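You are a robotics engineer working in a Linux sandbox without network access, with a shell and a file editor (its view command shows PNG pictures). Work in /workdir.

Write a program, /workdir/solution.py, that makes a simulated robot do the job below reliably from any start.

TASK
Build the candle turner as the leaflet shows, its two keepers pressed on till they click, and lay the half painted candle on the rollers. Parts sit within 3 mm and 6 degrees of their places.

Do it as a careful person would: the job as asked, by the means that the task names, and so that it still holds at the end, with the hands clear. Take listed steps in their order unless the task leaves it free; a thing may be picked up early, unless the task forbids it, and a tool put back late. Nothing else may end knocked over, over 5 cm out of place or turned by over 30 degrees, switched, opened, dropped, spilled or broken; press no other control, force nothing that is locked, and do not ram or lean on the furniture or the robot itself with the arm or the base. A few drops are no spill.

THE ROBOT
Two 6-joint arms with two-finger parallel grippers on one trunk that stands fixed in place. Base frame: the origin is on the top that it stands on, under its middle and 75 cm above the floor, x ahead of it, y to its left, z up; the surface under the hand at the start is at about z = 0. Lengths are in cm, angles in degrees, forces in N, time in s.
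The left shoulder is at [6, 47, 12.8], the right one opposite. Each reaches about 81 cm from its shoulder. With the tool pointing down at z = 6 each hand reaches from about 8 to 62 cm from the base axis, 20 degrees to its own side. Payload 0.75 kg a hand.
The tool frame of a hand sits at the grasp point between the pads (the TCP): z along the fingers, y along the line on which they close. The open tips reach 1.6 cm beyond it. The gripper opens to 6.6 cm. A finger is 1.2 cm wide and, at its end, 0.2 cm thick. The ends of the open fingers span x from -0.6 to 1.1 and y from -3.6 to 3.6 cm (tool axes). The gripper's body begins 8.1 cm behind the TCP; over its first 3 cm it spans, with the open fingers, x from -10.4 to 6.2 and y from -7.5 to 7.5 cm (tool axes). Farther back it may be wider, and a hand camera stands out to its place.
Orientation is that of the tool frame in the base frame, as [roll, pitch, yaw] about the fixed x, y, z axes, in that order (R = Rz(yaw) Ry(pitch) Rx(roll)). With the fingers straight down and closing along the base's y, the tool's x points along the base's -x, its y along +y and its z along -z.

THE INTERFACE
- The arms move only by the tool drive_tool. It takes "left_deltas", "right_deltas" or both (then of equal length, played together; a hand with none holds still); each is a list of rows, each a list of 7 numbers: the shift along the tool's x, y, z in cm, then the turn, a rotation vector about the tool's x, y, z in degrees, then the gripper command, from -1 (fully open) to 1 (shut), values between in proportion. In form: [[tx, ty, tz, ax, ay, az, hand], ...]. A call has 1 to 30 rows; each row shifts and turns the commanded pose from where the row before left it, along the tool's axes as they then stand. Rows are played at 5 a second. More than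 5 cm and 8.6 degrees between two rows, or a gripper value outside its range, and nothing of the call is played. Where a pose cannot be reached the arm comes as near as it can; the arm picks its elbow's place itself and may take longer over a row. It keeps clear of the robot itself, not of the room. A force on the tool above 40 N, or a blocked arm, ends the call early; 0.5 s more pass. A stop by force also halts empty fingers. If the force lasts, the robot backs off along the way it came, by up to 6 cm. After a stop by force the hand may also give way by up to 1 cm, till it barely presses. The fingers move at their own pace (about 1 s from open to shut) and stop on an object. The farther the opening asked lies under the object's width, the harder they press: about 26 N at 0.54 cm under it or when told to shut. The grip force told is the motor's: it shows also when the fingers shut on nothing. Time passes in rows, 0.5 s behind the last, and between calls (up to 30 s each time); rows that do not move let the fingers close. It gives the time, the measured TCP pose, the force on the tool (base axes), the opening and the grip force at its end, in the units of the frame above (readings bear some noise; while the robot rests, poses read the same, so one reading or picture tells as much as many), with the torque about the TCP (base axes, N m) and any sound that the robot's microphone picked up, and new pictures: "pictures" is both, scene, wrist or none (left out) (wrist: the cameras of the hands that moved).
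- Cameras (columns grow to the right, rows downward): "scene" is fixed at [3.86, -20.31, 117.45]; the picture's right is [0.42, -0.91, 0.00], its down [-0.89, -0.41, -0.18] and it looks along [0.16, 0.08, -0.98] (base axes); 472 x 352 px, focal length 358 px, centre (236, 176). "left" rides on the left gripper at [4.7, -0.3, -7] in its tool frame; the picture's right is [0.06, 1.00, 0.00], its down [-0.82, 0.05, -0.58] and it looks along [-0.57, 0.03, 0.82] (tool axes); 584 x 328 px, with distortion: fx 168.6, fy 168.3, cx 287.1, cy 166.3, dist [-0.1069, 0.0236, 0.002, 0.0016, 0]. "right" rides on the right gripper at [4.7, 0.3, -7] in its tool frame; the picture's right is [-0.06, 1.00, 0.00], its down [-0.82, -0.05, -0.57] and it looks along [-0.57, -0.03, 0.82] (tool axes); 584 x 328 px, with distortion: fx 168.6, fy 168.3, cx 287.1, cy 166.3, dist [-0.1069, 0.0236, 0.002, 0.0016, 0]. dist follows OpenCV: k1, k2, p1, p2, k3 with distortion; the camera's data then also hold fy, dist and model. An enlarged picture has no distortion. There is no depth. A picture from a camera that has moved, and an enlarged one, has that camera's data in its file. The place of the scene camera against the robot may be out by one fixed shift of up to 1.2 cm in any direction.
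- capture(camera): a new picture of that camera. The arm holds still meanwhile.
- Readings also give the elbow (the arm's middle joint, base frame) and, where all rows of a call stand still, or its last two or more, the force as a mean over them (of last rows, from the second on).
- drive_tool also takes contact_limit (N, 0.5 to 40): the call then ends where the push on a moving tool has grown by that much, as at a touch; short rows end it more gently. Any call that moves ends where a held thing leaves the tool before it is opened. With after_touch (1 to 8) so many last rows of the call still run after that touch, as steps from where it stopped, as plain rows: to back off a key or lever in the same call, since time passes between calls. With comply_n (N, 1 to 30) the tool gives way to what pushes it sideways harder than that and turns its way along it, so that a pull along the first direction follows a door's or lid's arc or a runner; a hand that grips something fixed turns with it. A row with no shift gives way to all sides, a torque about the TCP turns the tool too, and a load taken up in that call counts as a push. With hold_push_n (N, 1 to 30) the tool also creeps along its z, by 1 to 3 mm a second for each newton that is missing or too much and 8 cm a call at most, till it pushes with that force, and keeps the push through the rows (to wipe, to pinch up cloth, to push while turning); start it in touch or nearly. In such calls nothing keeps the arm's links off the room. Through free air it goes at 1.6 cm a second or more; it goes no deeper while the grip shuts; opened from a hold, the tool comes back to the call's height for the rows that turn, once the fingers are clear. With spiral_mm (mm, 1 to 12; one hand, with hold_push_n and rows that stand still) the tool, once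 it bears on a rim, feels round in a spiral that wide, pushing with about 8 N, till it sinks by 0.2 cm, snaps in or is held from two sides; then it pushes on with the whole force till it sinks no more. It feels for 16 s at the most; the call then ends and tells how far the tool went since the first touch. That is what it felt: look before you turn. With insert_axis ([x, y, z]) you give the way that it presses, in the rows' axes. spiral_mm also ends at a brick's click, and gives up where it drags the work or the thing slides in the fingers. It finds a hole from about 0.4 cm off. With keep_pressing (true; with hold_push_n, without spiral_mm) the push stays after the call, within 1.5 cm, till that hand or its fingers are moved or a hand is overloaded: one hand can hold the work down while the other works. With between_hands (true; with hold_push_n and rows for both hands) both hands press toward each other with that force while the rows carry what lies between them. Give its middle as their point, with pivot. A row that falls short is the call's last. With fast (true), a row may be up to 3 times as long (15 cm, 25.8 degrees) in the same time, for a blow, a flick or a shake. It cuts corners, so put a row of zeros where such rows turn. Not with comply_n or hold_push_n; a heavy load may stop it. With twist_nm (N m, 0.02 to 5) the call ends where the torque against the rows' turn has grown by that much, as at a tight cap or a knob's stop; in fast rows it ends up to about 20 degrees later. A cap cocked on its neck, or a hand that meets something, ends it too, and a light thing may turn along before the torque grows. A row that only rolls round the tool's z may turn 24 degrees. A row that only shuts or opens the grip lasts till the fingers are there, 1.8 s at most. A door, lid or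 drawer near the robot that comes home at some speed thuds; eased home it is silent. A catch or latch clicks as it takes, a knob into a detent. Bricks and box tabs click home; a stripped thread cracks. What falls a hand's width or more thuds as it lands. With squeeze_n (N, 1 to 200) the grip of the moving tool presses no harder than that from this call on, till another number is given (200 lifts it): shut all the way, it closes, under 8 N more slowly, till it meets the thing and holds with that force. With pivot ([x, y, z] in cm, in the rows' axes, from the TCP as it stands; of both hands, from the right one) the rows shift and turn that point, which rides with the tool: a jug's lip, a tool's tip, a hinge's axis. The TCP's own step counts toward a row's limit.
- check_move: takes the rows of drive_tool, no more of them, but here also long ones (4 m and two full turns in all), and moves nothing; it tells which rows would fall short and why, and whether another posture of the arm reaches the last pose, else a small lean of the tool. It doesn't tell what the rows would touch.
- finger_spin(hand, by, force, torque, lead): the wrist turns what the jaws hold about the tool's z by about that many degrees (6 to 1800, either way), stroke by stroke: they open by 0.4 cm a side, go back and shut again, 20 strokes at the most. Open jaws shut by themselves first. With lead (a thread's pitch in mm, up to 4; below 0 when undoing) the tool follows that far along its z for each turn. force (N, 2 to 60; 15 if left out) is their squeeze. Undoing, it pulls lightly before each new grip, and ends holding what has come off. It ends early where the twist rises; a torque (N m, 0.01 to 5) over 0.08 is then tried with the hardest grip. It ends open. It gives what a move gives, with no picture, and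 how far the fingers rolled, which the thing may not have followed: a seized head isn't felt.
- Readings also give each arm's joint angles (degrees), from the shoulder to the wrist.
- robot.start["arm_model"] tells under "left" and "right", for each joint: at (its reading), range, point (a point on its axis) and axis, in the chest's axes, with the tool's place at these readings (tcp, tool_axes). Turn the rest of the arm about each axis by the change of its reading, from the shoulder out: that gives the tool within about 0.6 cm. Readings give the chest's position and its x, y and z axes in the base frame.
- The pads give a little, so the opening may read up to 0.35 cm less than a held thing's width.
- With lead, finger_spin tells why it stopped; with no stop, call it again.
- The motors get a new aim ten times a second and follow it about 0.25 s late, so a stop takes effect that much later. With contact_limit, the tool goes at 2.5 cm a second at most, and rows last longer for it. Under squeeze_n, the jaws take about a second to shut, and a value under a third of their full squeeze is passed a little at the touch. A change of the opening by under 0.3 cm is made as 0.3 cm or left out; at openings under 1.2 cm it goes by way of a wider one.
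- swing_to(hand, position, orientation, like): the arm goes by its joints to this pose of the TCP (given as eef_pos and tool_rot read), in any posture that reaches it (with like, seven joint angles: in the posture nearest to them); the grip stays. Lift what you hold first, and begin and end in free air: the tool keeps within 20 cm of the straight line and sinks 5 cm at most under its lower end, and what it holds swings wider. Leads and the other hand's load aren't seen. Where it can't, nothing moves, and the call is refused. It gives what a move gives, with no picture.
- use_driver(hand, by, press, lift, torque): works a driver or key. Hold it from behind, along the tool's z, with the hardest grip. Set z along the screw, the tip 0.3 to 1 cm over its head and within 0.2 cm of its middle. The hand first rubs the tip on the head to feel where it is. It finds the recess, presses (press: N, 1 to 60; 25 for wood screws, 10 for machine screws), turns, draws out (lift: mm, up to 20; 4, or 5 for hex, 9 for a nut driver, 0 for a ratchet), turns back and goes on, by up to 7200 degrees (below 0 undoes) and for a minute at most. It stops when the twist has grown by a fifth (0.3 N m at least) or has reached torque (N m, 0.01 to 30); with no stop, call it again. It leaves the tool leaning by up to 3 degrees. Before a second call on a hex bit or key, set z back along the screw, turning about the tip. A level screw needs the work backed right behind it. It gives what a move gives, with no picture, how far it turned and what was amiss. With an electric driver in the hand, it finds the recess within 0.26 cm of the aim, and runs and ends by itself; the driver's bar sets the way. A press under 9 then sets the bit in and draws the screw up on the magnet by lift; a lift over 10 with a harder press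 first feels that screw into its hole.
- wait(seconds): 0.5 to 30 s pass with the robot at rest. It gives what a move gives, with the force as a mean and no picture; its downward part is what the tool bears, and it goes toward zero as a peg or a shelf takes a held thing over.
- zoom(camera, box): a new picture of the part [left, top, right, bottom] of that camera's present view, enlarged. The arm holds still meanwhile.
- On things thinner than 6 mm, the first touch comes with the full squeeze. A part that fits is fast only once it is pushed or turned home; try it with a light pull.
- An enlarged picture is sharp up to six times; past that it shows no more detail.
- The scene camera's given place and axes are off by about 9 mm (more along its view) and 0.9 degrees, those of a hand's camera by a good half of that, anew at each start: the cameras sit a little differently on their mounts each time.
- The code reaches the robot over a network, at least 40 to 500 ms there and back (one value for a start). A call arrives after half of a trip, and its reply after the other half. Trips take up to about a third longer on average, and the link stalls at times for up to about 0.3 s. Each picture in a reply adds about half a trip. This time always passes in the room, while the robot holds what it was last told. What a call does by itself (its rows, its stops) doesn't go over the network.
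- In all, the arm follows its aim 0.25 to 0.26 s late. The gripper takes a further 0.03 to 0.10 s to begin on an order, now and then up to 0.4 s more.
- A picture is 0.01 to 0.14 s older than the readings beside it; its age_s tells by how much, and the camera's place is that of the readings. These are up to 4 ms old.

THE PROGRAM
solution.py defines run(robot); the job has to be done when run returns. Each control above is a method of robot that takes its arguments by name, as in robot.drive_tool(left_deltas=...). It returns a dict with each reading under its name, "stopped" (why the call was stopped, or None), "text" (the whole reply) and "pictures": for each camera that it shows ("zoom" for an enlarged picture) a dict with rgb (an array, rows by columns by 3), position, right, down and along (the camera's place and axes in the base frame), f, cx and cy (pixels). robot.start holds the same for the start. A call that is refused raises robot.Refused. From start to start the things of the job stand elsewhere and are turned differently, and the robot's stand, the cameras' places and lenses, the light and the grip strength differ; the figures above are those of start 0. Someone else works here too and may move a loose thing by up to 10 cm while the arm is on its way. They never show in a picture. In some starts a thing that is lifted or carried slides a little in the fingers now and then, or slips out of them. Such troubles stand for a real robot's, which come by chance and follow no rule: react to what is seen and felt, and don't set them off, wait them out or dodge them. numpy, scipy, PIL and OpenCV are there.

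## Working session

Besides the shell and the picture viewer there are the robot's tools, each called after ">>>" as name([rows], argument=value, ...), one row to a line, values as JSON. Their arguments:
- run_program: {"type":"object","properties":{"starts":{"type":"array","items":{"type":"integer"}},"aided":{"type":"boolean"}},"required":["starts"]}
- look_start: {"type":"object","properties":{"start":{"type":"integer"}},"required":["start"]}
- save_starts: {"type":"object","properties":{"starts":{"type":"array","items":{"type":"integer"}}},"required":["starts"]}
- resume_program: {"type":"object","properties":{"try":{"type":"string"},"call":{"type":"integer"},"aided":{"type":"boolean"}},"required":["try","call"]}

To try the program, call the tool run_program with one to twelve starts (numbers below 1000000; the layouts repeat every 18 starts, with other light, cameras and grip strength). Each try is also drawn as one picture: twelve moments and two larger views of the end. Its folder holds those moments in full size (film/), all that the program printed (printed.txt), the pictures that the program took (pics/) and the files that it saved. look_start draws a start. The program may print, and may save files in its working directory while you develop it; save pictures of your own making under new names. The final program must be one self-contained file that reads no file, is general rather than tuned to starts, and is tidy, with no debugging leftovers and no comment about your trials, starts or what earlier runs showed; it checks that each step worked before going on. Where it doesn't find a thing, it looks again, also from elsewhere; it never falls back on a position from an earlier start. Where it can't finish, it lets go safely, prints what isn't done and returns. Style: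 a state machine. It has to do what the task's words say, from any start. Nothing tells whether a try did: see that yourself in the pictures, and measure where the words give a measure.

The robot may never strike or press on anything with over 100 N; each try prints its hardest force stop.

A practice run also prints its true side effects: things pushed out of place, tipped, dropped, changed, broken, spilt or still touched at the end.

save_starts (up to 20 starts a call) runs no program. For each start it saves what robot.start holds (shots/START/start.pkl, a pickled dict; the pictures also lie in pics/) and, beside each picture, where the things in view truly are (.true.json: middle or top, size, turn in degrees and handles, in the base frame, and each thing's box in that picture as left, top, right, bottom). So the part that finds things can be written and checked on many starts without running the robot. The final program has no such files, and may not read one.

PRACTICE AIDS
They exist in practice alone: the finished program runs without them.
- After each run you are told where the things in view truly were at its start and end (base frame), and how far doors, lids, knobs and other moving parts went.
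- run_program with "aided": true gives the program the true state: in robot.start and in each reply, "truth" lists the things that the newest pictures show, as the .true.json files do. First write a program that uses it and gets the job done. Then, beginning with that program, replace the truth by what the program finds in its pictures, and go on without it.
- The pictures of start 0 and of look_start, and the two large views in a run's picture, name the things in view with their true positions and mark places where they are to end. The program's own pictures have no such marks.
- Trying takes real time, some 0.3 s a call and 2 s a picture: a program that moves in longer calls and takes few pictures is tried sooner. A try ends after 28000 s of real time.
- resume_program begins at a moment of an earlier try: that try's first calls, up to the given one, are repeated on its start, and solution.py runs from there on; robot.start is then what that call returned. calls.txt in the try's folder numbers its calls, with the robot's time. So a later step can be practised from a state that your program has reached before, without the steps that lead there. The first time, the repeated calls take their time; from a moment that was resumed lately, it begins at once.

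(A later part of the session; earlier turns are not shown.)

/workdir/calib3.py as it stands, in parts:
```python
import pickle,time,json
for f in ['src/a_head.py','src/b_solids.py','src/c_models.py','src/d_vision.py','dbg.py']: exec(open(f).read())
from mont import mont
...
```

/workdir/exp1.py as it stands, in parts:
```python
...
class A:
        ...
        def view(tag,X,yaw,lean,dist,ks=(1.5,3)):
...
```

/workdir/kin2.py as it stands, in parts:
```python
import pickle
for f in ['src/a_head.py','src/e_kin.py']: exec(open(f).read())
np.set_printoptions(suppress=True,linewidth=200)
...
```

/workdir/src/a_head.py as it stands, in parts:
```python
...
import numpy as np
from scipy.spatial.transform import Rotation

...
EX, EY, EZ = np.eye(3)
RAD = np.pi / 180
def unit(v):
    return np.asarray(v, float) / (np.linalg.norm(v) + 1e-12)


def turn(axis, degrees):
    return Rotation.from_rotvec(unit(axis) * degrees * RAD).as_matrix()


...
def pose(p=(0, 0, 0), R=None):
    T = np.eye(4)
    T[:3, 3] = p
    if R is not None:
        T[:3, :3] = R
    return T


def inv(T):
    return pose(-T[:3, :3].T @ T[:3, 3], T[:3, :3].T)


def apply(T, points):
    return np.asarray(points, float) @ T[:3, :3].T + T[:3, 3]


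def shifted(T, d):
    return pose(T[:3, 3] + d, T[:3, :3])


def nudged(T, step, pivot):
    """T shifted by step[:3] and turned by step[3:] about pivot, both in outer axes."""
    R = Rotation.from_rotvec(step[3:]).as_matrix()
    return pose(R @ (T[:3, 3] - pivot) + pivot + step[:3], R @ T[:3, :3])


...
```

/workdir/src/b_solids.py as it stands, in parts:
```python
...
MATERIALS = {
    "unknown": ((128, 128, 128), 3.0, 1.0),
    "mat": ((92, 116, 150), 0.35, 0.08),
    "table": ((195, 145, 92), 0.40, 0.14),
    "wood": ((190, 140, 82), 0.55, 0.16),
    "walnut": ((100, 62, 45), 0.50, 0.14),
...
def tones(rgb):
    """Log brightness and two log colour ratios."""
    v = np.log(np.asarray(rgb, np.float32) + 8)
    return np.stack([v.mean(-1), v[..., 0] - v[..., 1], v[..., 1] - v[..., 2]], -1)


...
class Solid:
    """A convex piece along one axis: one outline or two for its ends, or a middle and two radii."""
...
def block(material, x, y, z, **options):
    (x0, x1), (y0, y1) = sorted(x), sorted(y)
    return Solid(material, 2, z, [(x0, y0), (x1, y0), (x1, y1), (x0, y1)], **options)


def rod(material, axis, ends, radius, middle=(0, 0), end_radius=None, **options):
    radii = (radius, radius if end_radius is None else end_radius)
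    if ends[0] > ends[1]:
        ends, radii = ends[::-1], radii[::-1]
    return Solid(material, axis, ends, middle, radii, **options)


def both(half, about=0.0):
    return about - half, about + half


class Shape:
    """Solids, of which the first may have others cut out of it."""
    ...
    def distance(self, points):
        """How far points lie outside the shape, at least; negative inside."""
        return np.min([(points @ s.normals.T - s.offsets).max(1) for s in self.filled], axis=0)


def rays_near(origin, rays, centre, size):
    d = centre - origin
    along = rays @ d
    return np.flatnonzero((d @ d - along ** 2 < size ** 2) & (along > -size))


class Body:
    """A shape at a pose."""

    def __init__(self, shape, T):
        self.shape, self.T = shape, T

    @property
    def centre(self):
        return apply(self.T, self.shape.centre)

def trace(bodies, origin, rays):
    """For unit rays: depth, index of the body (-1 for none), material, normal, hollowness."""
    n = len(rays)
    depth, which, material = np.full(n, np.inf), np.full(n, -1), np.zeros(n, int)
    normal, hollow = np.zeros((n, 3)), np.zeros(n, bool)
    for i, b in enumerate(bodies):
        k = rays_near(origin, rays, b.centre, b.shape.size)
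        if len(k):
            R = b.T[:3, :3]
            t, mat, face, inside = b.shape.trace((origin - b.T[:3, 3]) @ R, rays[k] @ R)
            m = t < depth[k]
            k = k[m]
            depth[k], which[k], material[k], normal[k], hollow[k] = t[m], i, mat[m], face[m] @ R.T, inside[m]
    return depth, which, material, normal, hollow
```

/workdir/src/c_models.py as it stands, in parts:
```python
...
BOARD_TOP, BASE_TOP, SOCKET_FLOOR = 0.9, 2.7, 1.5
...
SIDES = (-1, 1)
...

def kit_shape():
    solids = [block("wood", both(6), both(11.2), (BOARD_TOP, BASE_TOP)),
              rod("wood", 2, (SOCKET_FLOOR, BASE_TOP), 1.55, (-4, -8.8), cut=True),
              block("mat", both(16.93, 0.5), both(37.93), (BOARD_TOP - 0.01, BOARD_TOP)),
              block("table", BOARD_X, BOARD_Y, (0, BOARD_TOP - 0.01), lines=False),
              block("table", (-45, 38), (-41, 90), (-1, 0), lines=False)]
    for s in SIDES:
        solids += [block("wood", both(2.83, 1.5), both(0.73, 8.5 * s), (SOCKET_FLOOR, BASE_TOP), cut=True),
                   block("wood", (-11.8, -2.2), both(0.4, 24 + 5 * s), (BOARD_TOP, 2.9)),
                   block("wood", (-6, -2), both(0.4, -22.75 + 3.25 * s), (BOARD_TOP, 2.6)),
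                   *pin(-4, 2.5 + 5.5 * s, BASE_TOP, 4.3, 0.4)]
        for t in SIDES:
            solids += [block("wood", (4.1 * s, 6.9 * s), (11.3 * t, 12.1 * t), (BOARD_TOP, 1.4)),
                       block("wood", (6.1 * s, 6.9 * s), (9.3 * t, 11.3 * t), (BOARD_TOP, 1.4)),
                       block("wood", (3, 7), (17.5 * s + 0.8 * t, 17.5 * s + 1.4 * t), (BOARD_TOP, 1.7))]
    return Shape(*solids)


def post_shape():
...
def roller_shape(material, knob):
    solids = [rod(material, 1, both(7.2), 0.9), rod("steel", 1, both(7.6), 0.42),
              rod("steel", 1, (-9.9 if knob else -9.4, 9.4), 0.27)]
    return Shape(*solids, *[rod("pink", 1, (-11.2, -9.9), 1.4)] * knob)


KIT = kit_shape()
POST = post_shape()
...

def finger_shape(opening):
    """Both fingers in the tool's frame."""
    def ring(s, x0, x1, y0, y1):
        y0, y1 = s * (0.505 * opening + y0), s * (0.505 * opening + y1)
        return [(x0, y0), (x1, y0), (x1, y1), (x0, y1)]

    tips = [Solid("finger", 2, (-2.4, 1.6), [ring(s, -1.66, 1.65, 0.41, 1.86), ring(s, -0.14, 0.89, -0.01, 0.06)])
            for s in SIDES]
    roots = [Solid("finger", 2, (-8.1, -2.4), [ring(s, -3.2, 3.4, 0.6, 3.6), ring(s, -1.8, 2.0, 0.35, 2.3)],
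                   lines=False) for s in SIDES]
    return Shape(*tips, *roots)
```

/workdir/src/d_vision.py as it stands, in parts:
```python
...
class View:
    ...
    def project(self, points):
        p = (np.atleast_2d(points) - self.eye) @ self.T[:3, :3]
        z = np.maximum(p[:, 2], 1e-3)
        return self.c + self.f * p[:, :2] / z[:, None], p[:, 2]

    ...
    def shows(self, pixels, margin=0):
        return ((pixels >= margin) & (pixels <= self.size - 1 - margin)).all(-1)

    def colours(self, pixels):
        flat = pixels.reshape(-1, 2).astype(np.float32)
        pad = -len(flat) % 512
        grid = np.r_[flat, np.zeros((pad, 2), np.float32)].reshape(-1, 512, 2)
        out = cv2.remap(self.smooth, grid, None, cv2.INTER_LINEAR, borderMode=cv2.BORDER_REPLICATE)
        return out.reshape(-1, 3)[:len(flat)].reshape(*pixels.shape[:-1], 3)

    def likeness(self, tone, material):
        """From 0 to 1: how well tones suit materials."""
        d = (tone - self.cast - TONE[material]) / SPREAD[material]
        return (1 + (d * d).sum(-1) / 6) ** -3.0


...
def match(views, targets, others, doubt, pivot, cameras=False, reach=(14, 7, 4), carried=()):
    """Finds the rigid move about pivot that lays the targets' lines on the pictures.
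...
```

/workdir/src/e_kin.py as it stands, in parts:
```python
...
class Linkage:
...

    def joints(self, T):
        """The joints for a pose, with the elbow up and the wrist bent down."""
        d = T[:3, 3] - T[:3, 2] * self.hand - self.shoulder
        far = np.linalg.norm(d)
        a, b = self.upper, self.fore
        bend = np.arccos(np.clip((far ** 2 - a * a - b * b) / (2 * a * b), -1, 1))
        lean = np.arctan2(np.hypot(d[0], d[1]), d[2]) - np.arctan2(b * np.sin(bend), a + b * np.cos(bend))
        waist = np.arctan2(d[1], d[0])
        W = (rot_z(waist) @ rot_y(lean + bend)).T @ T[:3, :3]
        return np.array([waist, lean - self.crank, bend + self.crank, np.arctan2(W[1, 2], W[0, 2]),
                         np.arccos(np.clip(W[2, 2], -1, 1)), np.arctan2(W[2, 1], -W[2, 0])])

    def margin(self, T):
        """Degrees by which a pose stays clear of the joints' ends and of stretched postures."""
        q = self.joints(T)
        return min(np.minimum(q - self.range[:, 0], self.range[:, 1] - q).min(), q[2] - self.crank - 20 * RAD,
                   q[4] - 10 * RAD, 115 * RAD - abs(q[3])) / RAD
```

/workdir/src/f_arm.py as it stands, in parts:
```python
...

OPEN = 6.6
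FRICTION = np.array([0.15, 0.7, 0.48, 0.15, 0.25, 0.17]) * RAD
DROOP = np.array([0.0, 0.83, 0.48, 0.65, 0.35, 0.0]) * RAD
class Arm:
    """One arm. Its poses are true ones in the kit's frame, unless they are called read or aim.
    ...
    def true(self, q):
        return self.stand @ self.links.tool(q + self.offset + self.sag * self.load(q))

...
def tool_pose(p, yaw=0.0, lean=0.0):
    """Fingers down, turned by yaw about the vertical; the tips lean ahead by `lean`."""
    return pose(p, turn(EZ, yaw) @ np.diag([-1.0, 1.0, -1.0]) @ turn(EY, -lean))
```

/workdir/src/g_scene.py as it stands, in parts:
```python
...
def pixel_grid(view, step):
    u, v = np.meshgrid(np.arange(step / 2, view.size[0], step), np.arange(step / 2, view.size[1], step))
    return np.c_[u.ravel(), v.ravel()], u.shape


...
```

```bash
cd /workdir; python3 - <<'E'
s=open('src/b_solids.py').read()
s=s.replace('''        return np.min([(points @ s.normals.T - s.offsets).max(1) for s in self.filled], axis=0)
''','''        return np.min([(points @ s.normals.T - s.offsets).max(1) for s in self.filled], axis=0)

    def surface(self, spacing):
        """Points spread over the outside, with their normals and materials."""
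        found = []
        for axis, side in itertools.product(range(3), (-1, 1)):
            counts = np.ceil((self.high - self.low) / spacing).astype(int)
            counts[axis] = 1
            ticks = [a + (b - a) * (np.arange(n) + 0.5) / n for a, b, n in zip(self.low, self.high, counts)]
            eye = self.centre + np.eye(3)[axis] * side * 1000
            rays = np.stack(np.meshgrid(*ticks), -1).reshape(-1, 3) - eye
            rays /= np.linalg.norm(rays, axis=1)[:, None]
            depth, material, normal, hollow = self.trace(eye, rays)
            k = (np.abs(normal[:, axis]) > 0.69) & ~hollow
            found.append((eye + rays[k] * depth[k, None], normal[k], material[k]))
        return [np.concatenate(v) for v in zip(*found)]
''')
s=s.replace('''def trace(bodies, origin, rays):''','''def clearance(points, bodies):
    """How near the points come to any of the bodies."""
    return min(b.shape.distance(apply(inv(b.T), points)).min() for b in bodies)


def trace(bodies, origin, rays):''')
open('src/b_solids.py','w').write(s)

s=open('src/e_kin.py').read()
a=s.index('    def joints(self, T):')
s=s[:a]+'''    def joints(self, T):
        """The joints for one pose or many, with the elbow up and the wrist bent down."""
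        d = T[..., :3, 3] - T[..., :3, 2] * self.hand - self.shoulder
        x, y, z = np.moveaxis(d, -1, 0)
        a, b = self.upper, self.fore
        bend = np.arccos(np.clip(((d * d).sum(-1) - a * a - b * b) / (2 * a * b), -1, 1))
        lean = np.arctan2(np.hypot(x, y), z) - np.arctan2(b * np.sin(bend), a + b * np.cos(bend))
        waist = np.arctan2(y, x)
        c, s, cp, sp = np.cos(waist), np.sin(waist), np.cos(lean + bend), np.sin(lean + bend)
        fore = np.stack([np.stack(v, -1) for v in ((c * cp, s * cp, -sp), (-s, c, 0 * c), (c * sp, s * sp, cp))], -2)
        W = fore @ T[..., :3, :3]
        return np.stack([waist, lean - self.crank, bend + self.crank, np.arctan2(W[..., 1, 2], W[..., 0, 2]),
                         np.arccos(np.clip(W[..., 2, 2], -1, 1)), np.arctan2(W[..., 2, 1], -W[..., 2, 0])], -1)

    def margin(self, T):
        """Degrees by which poses stay clear of the joints' ends and of stretched postures."""
        q = self.joints(T)
        low = np.maximum(self.range[:, 0], [-np.pi, -np.pi, self.crank + 15 * RAD, -115 * RAD, 10 * RAD, -np.pi])
        high = np.minimum(self.range[:, 1], [np.pi, np.pi, np.pi, 115 * RAD, np.pi, np.pi])
        return np.minimum(q - low, high - q).min(-1) / RAD


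'''
open('src/e_kin.py','w').write(s)

s=open('src/c_models.py').read()
s=s.replace('''               block("table", (-45, 38), (-41, 90), (-1, 0), lines=False)]''','XX')
s=s.replace('''              block("table", (-45, 38), (-41, 90), (-1, 0), lines=False)]''','''              block("table", (-45, 38), (-41, 90), (-1, 0), lines=False),
              Solid("unknown", 1, both(21.5), [(0, 19.2), (26.5, 38.4), (26.5, 40), (0, 40)], lines=False)]''')
s=s.replace('''                   block("wood", (-11.8, -2.2), both(0.4, 24 + 5 * s), (BOARD_TOP, 2.9)),
                   block("wood", (-6, -2), both(0.4, -22.75 + 3.25 * s), (BOARD_TOP, 2.6)),
''','''                   *rack((-11.8, -11, -9, -5, -3, -2.2), 24 + 5 * s, 2.1, 2.9),
                   *rack((-6, -5.15, -2.85, -2), -22.75 + 3.25 * s, 1.65, 2.6),
''')
s=s.replace('''def kit_shape():
''','''def rack(marks, y, floor, top):
    """A bar whose teeth and notches take turns between the marks."""
    return [block("wood", marks[i:i + 2], both(0.4, y), (BOARD_TOP, floor if i % 2 else top))
            for i in range(len(marks) - 1)]


def kit_shape():
    """The base with its sockets and pins, the board with its holders, the table and the leaflet."""
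''')
a=s.index('KIT = kit_shape()');b=s.index('def finger_shape')
s=s[:a]+'''class Kind:
    """A sort of part.

    grips: where it may be pinched, as (point, closing axis, width, drawback).
    stances: the axes that may point up when it lies about, each with the number of quarter
    turns in the hand that stand it upright. spin: the axis that it is round about.
    twin: whether a half turn about its upright axis leaves it as it was.
    """

    def __init__(self, shape, grips, stances, spin=None, twin=False):
        self.shape, self.grips, self.stances, self.spin, self.twin = shape, grips, stances, spin, twin
        self.points, self.normals, self.materials = shape.surface(0.5)
        k = np.random.default_rng(0).permutation(len(self.points))[:120]
        self.marks = self.points[k], self.normals[k], self.materials[k]
        self.hull = np.r_[self.points[k], shape.corners[::3]]

    def tidy(self, T):
        """Takes out the turn about a round part's axis, which cannot be told."""
        if self.spin is None or abs(T[2, :3] @ self.spin) > 0.9:
            return T
        axis = T[:3, :3] @ self.spin
        x = unit(np.cross(axis, EZ))
        return pose(T[:3, 3], np.c_[x, axis, np.cross(x, axis)] if self.spin[1] else np.c_[x, np.cross(axis, x), axis])

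    def turns(self, T):
        """The quarter turns that the part needs when it lies at T."""
        up = T[2, :3]
        return max(self.stances, key=lambda s: np.r_[np.abs(up[:2]), up[2]] @ s[0])[1]

    def alike(self, T):
        """The poses at which the part fills the same space as at T."""
        angles = range(0, 360, 15) if self.spin is EZ else (0, 180) if self.twin else (0,)
        return [T @ pose(R=turn(EZ, a)) for a in angles]


def round_grips(width, middle):
    return [((0, middle + y, -0.15), EX, width, 0.3 * abs(y)) for y in (0, -1.5, 1.5, -3, 3)]


KIT = kit_shape()
POST = Kind(post_shape(), [((0, 0, 4.2), EY, 1.4, 0), ((0, 0, 3.4), EX, 5.6, 3)],
            [(EZ, 0), (EY, 1), (EX, 1)], twin=True)
PLAIN_ROLLER = Kind(roller_shape("grey", False), round_grips(1.8, 0), [(EZ, 0)], spin=EY, twin=True)
DRIVE_ROLLER = Kind(roller_shape("rubber", True), round_grips(1.8, -0.5), [(EZ, 0)], spin=EY)
KEEPER = Kind(Shape(block("walnut", both(2.9), both(0.8), (0, 1.6))),
              [((0, 0, 0.8), EY, 1.6, 0), ((0, 0, 0.8), EX, 5.8, 3), ((0, 0, 0.8), EZ, 1.6, 1)],
              [(EZ, 0), (EY, 1), (EX, 1), (-EZ, 2)], twin=True)
REST = Kind(Shape(block("walnut", both(1.1), both(7), (0, 1.8)), block("felt", both(1.1), both(7), (1.8, 3))),
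            [((0, y, 1.2), EX, 2.2, 0.4 * abs(y)) for y in (0, -2, 2)] + [((0, 0, 1.5), EZ, 3.0, 0)],
            [(EZ, 0), (EY, 1), (EX, 2), (-EZ, 2)], twin=True)
POT = Kind(Shape(rod("pink", 2, (0, 2.7), 1.5), rod("lid", 2, (2.7, 3.6), 1.6)),
           [((0, 0, 2.0), turn(EZ, a) @ EX, 3.0, 0) for a in range(0, 180, 15)],
           [(EZ, 0), (EY, 1), (-EZ, 2)], spin=EZ)
CANDLE = Kind(Shape(rod("mint", 1, (1.9, 7.1), 1.1), rod("wax", 1, (-3.5, 1.9), 1.1),
                    rod("wax", 1, (-3.5, -4.7), 1.1, end_radius=0.92),
                    rod("wax", 1, (-4.7, -6.2), 0.92, end_radius=0.16), rod("wax", 1, (-6.2, -7.1), 0.12)),
              round_grips(2.2, 0.7), [(EZ, 0)], spin=EY)


class Step:
    """One seat to fill. The part may first touch `entry` above it; it is then pushed home
    with the force `push`, or without one let go `drop` above the seat."""

    def __init__(self, name, kind, seat, entry, push=0, drop=0.0, click=False):
        self.name, self.kind, self.seat, self.entry = name, kind, pose(seat), entry
        self.push, self.drop, self.click = push, drop, click
        self.part, self.tries = None, 0


def leaflet():
    """The steps in the leaflet's order; the base is in its place already."""
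    return [Step("right post", POST, (1.5, -8.5, SOCKET_FLOOR), 1.2, push=10),
            Step("left post", POST, (1.5, 8.5, SOCKET_FLOOR), 1.2, push=10),
            Step("drive roller", DRIVE_ROLLER, (0.4, 0, 6.55), 1.5, drop=0.1),
            Step("plain roller", PLAIN_ROLLER, (2.6, 0, 6.55), 1.5, drop=0.4),
            Step("right keeper", KEEPER, (1.5, -8.5, 7.6), 0.8, push=26, click=True),
            Step("left keeper", KEEPER, (1.5, 8.5, 7.6), 0.8, push=26, click=True),
            Step("hand rest", REST, (-4, 2.5, BASE_TOP), 1.6, push=10),
            Step("lacquer pot", POT, (-4, -8.8, SOCKET_FLOOR), 1.2, push=8),
            Step("candle", CANDLE, (1.5, -0.25, 8.22), 1.2, drop=0.05)]


# ----------------------------------------------------------------------------- the robot's shape

OPEN = 6.6
PINCH = np.array([0.37, 0, 1.3])
STAND = Shape(rod("unknown", 2, (0, 3), 6, lines=False), rod("unknown", 2, (3, 90), 3, lines=False),
              *[rod("unknown", 2, (0, 18), 10, (6, 47 * s), lines=False) for s in SIDES])
PALM = Shape(block("finger", both(3), both(7.5), (-12, -8.1)), block("finger", both(3.5), both(4), (-22, -12)),
             block("finger", (3, 6.4), both(2), (-10, -6.3)),
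             block("finger", (-10.4, -3), both(4.5), (-13, -8.1))).surface(1.6)[0]


'''+s[b:]+'''def finger_points(opening):
    """Points along the fingers' edges, closest together at the tips."""
    solids = finger_shape(opening).solids
    t = (1 - np.linspace(0, 1, 6) ** 1.7)[:, None, None]
    return np.concatenate([(s.corners[:4] * (1 - t) + s.corners[4:] * t).reshape(-1, 3) for s in solids])


'''
s=s.replace("    return Shape(*tips, *roots)\n\ndef","    return Shape(*tips, *roots)\n\n\ndef")
open('src/c_models.py','w').write(s)
s=open('src/f_arm.py').read()
s=s.replace("OPEN = 6.6\n","")
open('src/f_arm.py','w').write(s)
E
cat > src/h_search.py <<'E'
# ----------------------------------------------------------------------------- finding parts


def stance_pose(up, yaw=0.0):
    """A pose in which the part's axis `up` points upward."""
    R = np.eye(3) if up[2] > 0.5 else turn(EX, 180) if up[2] < -0.5 else turn(np.cross(up, EZ), 90)
    return pose(R=turn(EZ, yaw) @ R)


class Ground:
    """The height of whatever a part could lie on."""

    LOW, HIGH, CELL = np.array([-38.0, -42.0]), np.array([24.0, 52.0]), 0.25

    def __init__(self, bodies, under=None):
        x, y = (np.arange(a, b, self.CELL) + self.CELL / 2 for a, b in zip(self.LOW, self.HIGH))
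        eye = np.array([0, 0, 1e4])
        rays = np.stack(np.meshgrid(x, y, 0.0, indexing="ij"), -1).reshape(-1, 3) - eye
        rays /= np.linalg.norm(rays, axis=1)[:, None]
        height = eye[2] + np.minimum(trace(bodies, eye, rays)[0], 2e4) * rays[:, 2]
        self.height = np.maximum(height.reshape(len(x), len(y)), 0 if under is None else under.height)

    def below(self, points):
        k = np.clip(((points[..., :2] - self.LOW) / self.CELL).astype(int), 0, np.array(self.height.shape) - 1)
        return self.height[k[..., 0], k[..., 1]]

    def covers(self, points):
        return ((points[..., :2] > self.LOW) & (points[..., :2] < self.HIGH)).all(-1)

    def settle(self, kind, T):
        """The pose in which a part comes to rest when it is let down from about T."""
        T = kind.tidy(T)
        points = apply(T, kind.points[kind.normals @ T[2, :3] < -0.65])
        middle = apply(T, kind.points.mean(0))
        d = points - middle
        rise = self.below(points) - points[:, 2]
        tilt = (0, 0) if kind.spin is EZ and abs(T[2, 2]) < 0.5 else (-0.4, 0.4)
        ahead = unit(T[:3, 1] * [1, 1, 0]) if kind.spin is EY else EX
        side = np.cross(EZ, ahead)
        rest = linprog([1, 0, 0], -np.c_[np.ones(len(d)), d @ ahead, d @ side], -rise,
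                       bounds=[(None, None), tilt, (0, 0) if kind.spin is EY else tilt])
        lift, a, b = rest.x
        return nudged(T, np.r_[0, 0, lift, b * ahead - a * side], middle)


class Evidence:
    """For each spot of a view: how much likelier each material is than what is expected there."""

    STEP = 3

    def __init__(self, view, bodies):
        self.view = view
        pixels, size = pixel_grid(view, self.STEP)
        self.rays = view.rays(pixels)
        depth, _, material, _, _ = trace(bodies, view.eye, self.rays)
        tone = tones(view.colours(pixels))
        like = np.stack([view.likeness(tone, m).reshape(size) for m in range(len(MATERIALS))])
        material = material.reshape(size)
        near = np.stack([cv2.dilate(np.uint8(material == m), np.ones((3, 3))) for m in range(len(MATERIALS))])
        self.odds = np.log((like + 0.02) / ((like * near).max(0) + 0.02)).astype(np.float32).clip(-2, 2.5)
        self.depth = depth.reshape(size)

    def score(self, kind, R, places):
        """The mean odds over the faces that a part would show at each of the places."""
        points, normals, materials = kind.marks
        d = places[:, None] + points @ R.T - self.view.eye
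        far = np.linalg.norm(d, axis=-1)
        facing = np.maximum(-(d * (normals @ R.T)).sum(-1) / far, 0)
        pixels = self.view.project(d.reshape(-1, 3) + self.view.eye)[0].reshape(*far.shape, 2)
        u, v = np.moveaxis(np.clip((pixels / self.STEP).astype(int), 0, np.array(self.depth.shape[::-1]) - 1), -1, 0)
        shown = facing * self.view.shows(pixels) * (far < self.depth[v, u] + 0.6)
        return (self.odds[materials, v, u] * shown).sum(1) / (0.7 * shown.sum(1) + 0.3 * facing.sum(1))

    def guesses(self, kind, ground, stances):
        """Likely poses of a part, as (score, pose)."""
        odds = self.odds[np.unique(kind.materials)].max(0)
        odds = cv2.blur(odds, (3, 3)).ravel()
        k = np.flatnonzero((odds > 0.35) & np.isfinite(self.depth.ravel()) & (self.rays[:, 2] < -0.2))
        k = k[np.argsort(-odds[k])]
        found = []
        for up in stances:
            half = np.abs(up) @ (kind.shape.high - kind.shape.low) / 2
            seeds = self.view.eye + self.rays[k] * (self.depth.ravel()[k] + half / self.rays[k, 2])[:, None]
            seeds = seeds[ground.covers(seeds)]
            seeds = seeds[np.sort(np.unique(np.round(seeds[:, :2] / 0.5), axis=0, return_index=True)[1])][:700]
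            if not len(seeds):
                continue
            even = kind.twin and abs(up[2]) > 0.5
            step = 360 if kind.spin is EZ and up[2] else 7.5 if kind.shape.size > 6 else 15
            for yaw in np.arange(0, 180 if even else 360, step):
                R = stance_pose(up, yaw)[:3, :3]
                places = seeds - R @ kind.shape.centre
                under = kind.points[kind.normals @ up < -0.85] @ R.T
                places[:, 2] = (ground.below(places[:, None] + under) - under[:, 2]).max(1)
                score = self.score(kind, R, places)
                found += [(score[i] - 0.15 * (up[2] < 0.5), pose(places[i], R)) for i in np.argsort(-score)[:3]]
        return found


def refine(kind, T, views, bodies, ground, spread=0.6):
    """Fits a part that lies near T to the views. Gives its pose and the share of its lines found."""
    for sideways, upward, tilt in ((spread, 0.15, 2), (0.2, 0.12, 2)):
        body = Body(kind.shape, ground.settle(kind, T))
        scale = max(v.f / np.linalg.norm(v.eye - body.centre) for v in views)
        reach = [r for r in (28, 14) if r < 3 * sideways * scale] + [7, 4]
        fit = match(views, [body], bodies, [sideways, sideways, upward, tilt * RAD, tilt * RAD, 0.15 * sideways],
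                    body.centre, reach=reach)
        T = kind.tidy(fit.move @ body.T)
    return T, fit.found * min(fit.count / 20, 1)


def search(kind, evidence, bodies, ground, stances, shunned=()):
    """The pose that fits best of all in the pictures, or None."""
    guesses = sorted((g for e in evidence for g in e.guesses(kind, ground, stances)), key=lambda g: -g[0])
    tried, best = [], (0.2, None)
    for score, T in guesses:
        if score < 0.25 or len(tried) == 5:
            break
        middle = apply(T, kind.shape.centre)
        if any(np.linalg.norm(middle - p) < 2 for p in shunned) or any(
                np.linalg.norm(middle - p) < 2.5 and up @ T[2, :3] > 0.5 for p, up in tried):
            continue
        tried.append((middle, T[2, :3]))
        seen = [e for e in evidence if e.view.shows(e.view.project(middle)[0][0])]
        if seen:
            T, found = refine(kind, T, [e.view for e in seen], bodies, ground)
            score = max(e.score(kind, T[:3, :3], T[None, :3, 3])[0] for e in seen) - 0.15 * (T[2, 2] < 0.5)
            if found > 0.35 and found * score > best[0]:
                best = (found * score, T)
    return best[1]


E
cat > src/i_plan.py <<'E'
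# ----------------------------------------------------------------------------- planning a grasp


class Hold:
    """A way to hold a part: `grip` is its pose in the tool's frame."""

    def __init__(self, arm, grip, axis, width, cost):
        self.arm, self.grip, self.axis, self.width, self.cost = arm, grip, axis, width, cost
        self.opening = OPEN

    def tool_for(self, T):
        return T @ inv(self.grip)


def strain(arm, tools):
    """How awkward poses of the tool are for an arm; infinite if it can't work there."""
    above = tools.copy()
    above[..., 2, 3] += 7
    margin = np.minimum(arm.margin(tools), arm.margin(above) + 5)
    tilt = np.arccos(np.clip(-tools[..., 2, 2], -1, 1)) / RAD
    cost = (tilt / 30) ** 2 + (np.maximum(25 - margin, 0) / 15) ** 2
    return np.where((margin > 4) & (tilt < 58) & (np.abs(tools[..., 2, 1]) < 0.35), cost, np.inf)


def room_for(tool, opening, bodies, load):
    """How freely a hand can come down to a pose round its load; it can't below zero."""
    lifts = np.array([0, 1, 2.5, 5])[:, None, None] * EZ
    fingers = (apply(tool, finger_points(opening)) + lifts).reshape(-1, 3)
    return min(clearance(fingers, bodies) - 0.1, clearance(apply(tool, PALM), [*bodies, load]) - 0.6)


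def holds(kind, T, arms):
    """All ways in which the arms could pinch a part that lies at T."""
    for (point, axis, width, drawback), side in itertools.product(kind.grips, SIDES):
        y = side * T[:3, :3] @ axis
        if abs(y[2]) < 0.33:
            z = unit(y * y[2] - EZ)
            tools = np.array([pose(apply(T, point), np.c_[np.cross(y, z), y, z] @ turn(EY, lean)) @ pose(-PINCH)
                              for lean in np.arange(-52.5, 53, 7.5)])
            for arm in arms:
                for tool, cost in zip(tools, strain(arm, tools)):
                    if cost < np.inf:
                        yield Hold(arm, inv(tool) @ T, axis, width, cost + drawback)


def transfers(kind, T, targets, drawbacks, arms, bodies, release):
    """The ways to take a part from T to one of the targets, as (cost, hold, target), best first."""
    options = list(holds(kind, T, arms))
    if not options or not len(targets):
        return
    targets = np.array(targets)
    costs = np.array([h.cost + drawbacks + strain(h.arm, h.tool_for(targets)) for h in options])
    fits = {}
    for i, j in zip(*np.unravel_index(np.argsort(costs, axis=None)[:1500], costs.shape)):
        hold, target = options[i], targets[j]
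        if costs[i, j] == np.inf:
            return
        if i not in fits:
            openings = (min(hold.width + extra, OPEN) for extra in (1.8, 1.2, 0.7))
            fits[i] = next((o for o in openings if room_for(hold.tool_for(T), o, bodies, Body(kind.shape, T)) > 0), 0)
            hold.opening = fits[i]
        raised = shifted(target, release * EZ)
        if fits[i] and room_for(hold.tool_for(raised), hold.width + 0.1, bodies, Body(kind.shape, raised)) > 0:
            yield costs[i, j], hold, target


def resting_places(kind, T, bodies, arm):
    """Poses on clear parts of the board in which a part is nearer to upright, and their drawbacks."""
    turns = kind.turns(T)
    ups = [up for up, n in kind.stances if n == max(turns - 1, 0)]
    raised = [Body(Shape(*[s for s in b.shape.filled if s.corners[:, 2].max() > 1 or b.shape is not KIT]), b.T)
              for b in bodies]
    targets, drawbacks = [], []
    for x, y in itertools.product(np.arange(-13, 15, 3.0), np.arange(-34, 35, 3.0)):
        spot = np.array([x, y, BOARD_TOP])
        room = clearance(spot[None] + 0.2 * EZ, raised)
        ease = strain(arm, tool_pose(spot + 3 * EZ)[None])[0]
        if room < 3.5 or ease == np.inf:
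            continue
        for up, yaw in itertools.product(ups, range(0, 360, 360 if kind.spin is EZ and turns < 2 else 30)):
            S = stance_pose(up, yaw)
            S = shifted(S, spot - apply(S, kind.shape.centre) * [1, 1, 0] - apply(S, kind.shape.corners).min(0) * EZ)
            if room > kind.shape.size + 1.5 or clearance(apply(S, kind.hull), raised) > 1.5:
                more = kind.alike(S) if up[2] < 0.5 or kind.spin is EZ else [S]
                targets += more
                drawbacks += [ease + 4 / room + np.linalg.norm(spot - T[:3, 3]) / 40
                              + max(abs(x - 0.5) - 11, 0) / 3] * len(more)
    return targets, np.array(drawbacks)


def plan(step, T, arms, bodies):
    """How to move a part on from T: (hold, target, whether that is its seat), or None.

    The right hand does the fitting. A part that it can't take well as it lies is first set
    down at a better place.
    """
    kind, fitter = step.kind, arms["right"]

    def direct(T):
        seats = kind.alike(step.seat)
        return next(transfers(kind, T, seats, 0, [fitter], bodies, step.drop + 0.2), (np.inf, None, None))

    cost, hold, seat = direct(T) if kind.turns(T) == 0 else (np.inf, None, None)
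    good = 1.0 if step.click else 4.0
    if cost > good:
        ways = transfers(kind, T, *resting_places(kind, T, bodies, fitter), arms.values(), bodies, 0.1)
        for _, relay, place in itertools.islice(ways, 25):
            if kind.turns(place) or direct(place)[0] < min(cost - 0.5, 2 * good):
                return relay, place, False
    return (hold, seat, True) if hold else None


E
sed -i 's/^from scipy.spatial.transform import Rotation/from scipy.optimize import linprog\nfrom scipy.spatial.transform import Rotation/' src/a_head.py
cat > tmp/plantest.py <<'E'
import sys,json,pickle,time,glob
src=''.join(open(f).read() for f in sorted(glob.glob('src/[a-i]_*.py')));exec(src)
np.set_printoptions(suppress=True,linewidth=200,precision=1)
class R: pass
KN={'end post':POST,'plain roller':PLAIN_ROLLER,'drive roller':DRIVE_ROLLER,'hand rest':REST,'half painted candle':CANDLE,'lacquer pot':POT,'axle keeper':KEEPER}
def true_pose(t,B):
    k=KN[t['name']];c=np.array(t['centre'])-B
    if k is POT and t['tilt']>45: R=turn(EZ,t['yaw'])@turn(EX,90)
    elif k in(KEEPER,REST): R=turn(EZ,t['yaw']+90)
    else: R=np.eye(3)
    return k,pose(c-R@k.shape.centre,R)
def load(n):
    r=R();r.start=pickle.load(open(f'shots/{n}/start.pkl','rb'))
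    th={}
    for f in glob.glob(f'shots/{n}/pics/*.true.json'):
        for t in json.load(open(f))['things']: th[(t['name'],tuple(t['centre']))]=t
    th=list(th.values())
    B=np.array([t for t in th if t['name']=='turner base'][0]['centre'])*[1,1,0]
    return r,B,[true_pose(t,B) for t in th if t['name'] in KN]
def desc(a,T):
    return 'tilt%3.0f yaw%4.0f m%2.0f'%(np.degrees(np.arccos(-T[2,2]))*np.sign(-T[2,0]+1e-6),np.degrees(np.arctan2(-T[0,1],T[1,1])),a.margin(T))
if __name__=='__main__':
  G=Ground([Body(KIT,np.eye(4))])
  for n in map(int,sys.argv[1:]):
    r,B,parts=load(n);arms={s:Arm(r,s) for s in('left','right')}
    for a in arms.values(): a.stand=pose(-B)
    parts=[[k,G.settle(k,T),0] for k,T in parts];print('start',n,B,len(parts))
    for st in leaflet():
        c=[p for p in parts if p[0] is st.kind and not p[2]]
        if not c: print('  missing',st.name);continue
        p=min(c,key=lambda p:np.linalg.norm(p[1][:3,3]-st.seat[:3,3]*[1,3,1]))
        W=[Body(KIT,np.eye(4)),Body(STAND,pose(-B))]+[Body(q[0].shape,q[1]) for q in parts if q is not p]
        for i in range(3):
            t=time.time();o=plan(st,p[1],arms,W)
            if o is None: print('  NO PLAN',st.name,p[1][:3,3]);break
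            h,S,fin=o
            print('  %-13s %-5s'%(st.name,h.arm.side),p[1][:3,3],desc(h.arm,h.tool_for(p[1])),'open %.1f'%h.opening,'->','seat' if fin else S[:3,3],desc(h.arm,h.tool_for(S)),'%.1fs'%(time.time()-t))
            p[1]=S
            if fin: break
        p[1]=st.seat;p[2]=1
E
python3 tmp/plantest.py 0 1 2 3
```

```text
start 0 [ 33.  -16.5   0. ] 9
  right post    right [  5.  -17.5   0.9] tilt  0 yaw  -0 m49 open 3.2 -> seat tilt  0 yaw 180 m33 0.0s
  left post     right [ 5.  17.5  0.9] tilt-15 yaw-180 m26 open 3.2 -> seat tilt-15 yaw  -0 m33 0.0s
  drive roller  right [-10.   24.5   3. ] tilt  8 yaw  90 m25 open 3.6 -> seat tilt  8 yaw  90 m48 0.0s
  plain roller  right [-4. 24.  3.] tilt 15 yaw  90 m26 open 3.6 -> seat tilt 15 yaw  90 m44 0.0s
  right keeper  right [ 13.  -30.5   0.9] tilt  0 yaw-105 m47 open 3.4 -> seat tilt  0 yaw  -0 m56 0.0s
  left keeper   right [-0.5 24.5  0.9] tilt 15 yaw  82 m21 open 3.4 -> seat tilt 15 yaw 180 m35 0.0s
  hand rest     right [-20.9 -12.4   0. ] tilt  0 yaw 101 m29 open 4.0 -> seat tilt  0 yaw -90 m30 0.0s
  lacquer pot   right [-21.6   9.6   0. ] tilt  0 yaw  30 m48 open 4.8 -> seat tilt  0 yaw 165 m44 0.1s
  candle        right [ -4.  -24.6   2.8] tilt  0 yaw  90 m39 open 4.0 -> seat tilt  0 yaw  90 m53 0.1s
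start 1 [ 38.  -11.5   0. ] 9
  right post    right [  5.  -17.5   0.9] tilt  0 yaw  -0 m53 open 3.2 -> seat tilt  0 yaw 180 m34 0.0s
  left post     left  [ 5.  17.5  0.9] tilt -8 yaw-180 m30 open 3.2 -> [-13.    5.    0.9] tilt -8 yaw 150 m27 0.9s
  left post     right [-13.    5.    0.9] tilt -8 yaw 150 m46 open 3.2 -> seat tilt -8 yaw-180 m30 0.0s
  drive roller  right [-10.   24.5   3. ] tilt-23 yaw -90 m22 open 3.6 -> seat tilt-23 yaw -90 m41 0.0s
  plain roller  right [-4. 24.  3.] tilt 23 yaw  90 m21 open 3.6 -> seat tilt 23 yaw  90 m43 0.1s
  right keeper  right [ 10.8 -29.2   0.9] tilt  0 yaw  12 m46 open 3.4 -> seat tilt  0 yaw  -0 m52 0.0s
  left keeper   left  [ 7.5 28.   0.9] tilt  0 yaw  61 m35 open 3.4 -> [-13.   14.    0.9] tilt  0 yaw -90 m37 0.5s
  left keeper   right [-13.   14.    0.9] tilt -8 yaw  90 m21 open 3.4 -> seat tilt -8 yaw 180 m30 0.0s
  hand rest     right [-14.3  -5.9   0.9] tilt  0 yaw-166 m41 open 4.0 -> seat tilt  0 yaw -90 m32 0.0s
  lacquer pot   right [-18.6 -15.    1.6] tilt 45 yaw   1 m27 open 4.8 -> [  8.  -28.    0.9] tilt-45 yaw  90 m37 0.4s
  lacquer pot   right [  8.  -28.    0.9] tilt  0 yaw  75 m49 open 4.8 -> seat tilt  0 yaw -15 m49 0.1s
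  candle        right [ -4.  -24.6   2.8] tilt  0 yaw  90 m41 open 4.0 -> seat tilt  0 yaw  90 m40 0.1s
start 2 [ 38.  -11.5   0. ] 9
  right post    right [  5.  -17.5   0.9] tilt  0 yaw  -0 m53 open 3.2 -> seat tilt  0 yaw 180 m34 0.0s
  left post     left  [ 5.  17.5  0.9] tilt 15 yaw  -0 m33 open 3.2 -> [-13.    2.    0.9] tilt 15 yaw -60 m27 0.9s
  left post     right [-13.    2.    0.9] tilt -8 yaw 120 m49 open 3.2 -> seat tilt -8 yaw 180 m30 0.0s
  drive roller  right [-10.   24.5   3. ] tilt-23 yaw -90 m22 open 3.6 -> seat tilt-23 yaw -90 m41 0.0s
  plain roller  right [-4. 24.  3.] tilt 23 yaw  90 m21 open 3.6 -> seat tilt 23 yaw  90 m43 0.1s
  right keeper  right [  3.4 -29.9   0.9] tilt  0 yaw   3 m43 open 3.4 -> seat tilt  0 yaw-180 m34 0.0s
  left keeper   left  [ 7.9 31.1  0.9] tilt  0 yaw-149 m38 open 3.4 -> [-13.   14.    0.9] tilt  0 yaw 180 m38 0.5s
  left keeper   right [-13.   14.    0.9] tilt -8 yaw  -0 m26 open 3.4 -> seat tilt -8 yaw-180 m30 0.0s
  hand rest     right [-26.7   9.    0. ] tilt  0 yaw -57 m35 open 4.0 -> seat tilt  0 yaw  90 m41 0.0s
  lacquer pot   right [-12.    8.6   0.9] tilt  0 yaw-150 m31 open 4.8 -> seat tilt  0 yaw -15 m49 0.2s
  candle        right [ -4.  -24.6   2.8] tilt  0 yaw  90 m41 open 4.0 -> seat tilt  0 yaw  90 m40 0.1s
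start 3 [ 38.  -11.5   0. ] 9
  right post    right [  5.  -17.5   0.9] tilt  0 yaw  -0 m53 open 3.2 -> seat tilt  0 yaw 180 m34 0.0s
  left post     left  [ 5.  17.5  0.9] tilt 30 yaw  -0 m38 open 3.2 -> [-13.   -4.    0.9] tilt 30 yaw -60 m24 0.9s
  left post     right [-13.   -4.    0.9] tilt -8 yaw 120 m55 open 3.2 -> seat tilt -8 yaw 180 m30 0.0s
  drive roller  right [-10.1  24.5   3. ] tilt-23 yaw -90 m22 open 3.6 -> seat tilt-23 yaw -90 m41 0.0s
  plain roller  right [-4. 24.  3.] tilt 23 yaw  90 m21 open 3.6 -> seat tilt 23 yaw  90 m43 0.1s
  right keeper  right [ 10.3 -29.4   0.9] tilt  0 yaw -41 m47 open 3.4 -> seat tilt  0 yaw  -0 m52 0.0s
  left keeper   left  [ 1.5 26.4  0.9] tilt  0 yaw   5 m41 open 3.4 -> [-13.   14.    0.9] tilt  0 yaw -90 m37 0.5s
  left keeper   right [-13.   14.    0.9] tilt -8 yaw  90 m21 open 3.4 -> seat tilt -8 yaw 180 m30 0.0s
  hand rest     right [-18.2  -0.7   0.6] tilt  5 yaw  49 m47 open 4.0 -> seat tilt -5 yaw -90 m34 0.0s
  lacquer pot   right [-22.2 -17.5   0. ] tilt  0 yaw -75 m31 open 4.8 -> seat tilt  0 yaw  15 m49 0.1s
  candle        right [ -4.  -24.6   2.8] tilt  0 yaw  90 m41 open 4.0 -> seat tilt  0 yaw  90 m40 0.0s
```

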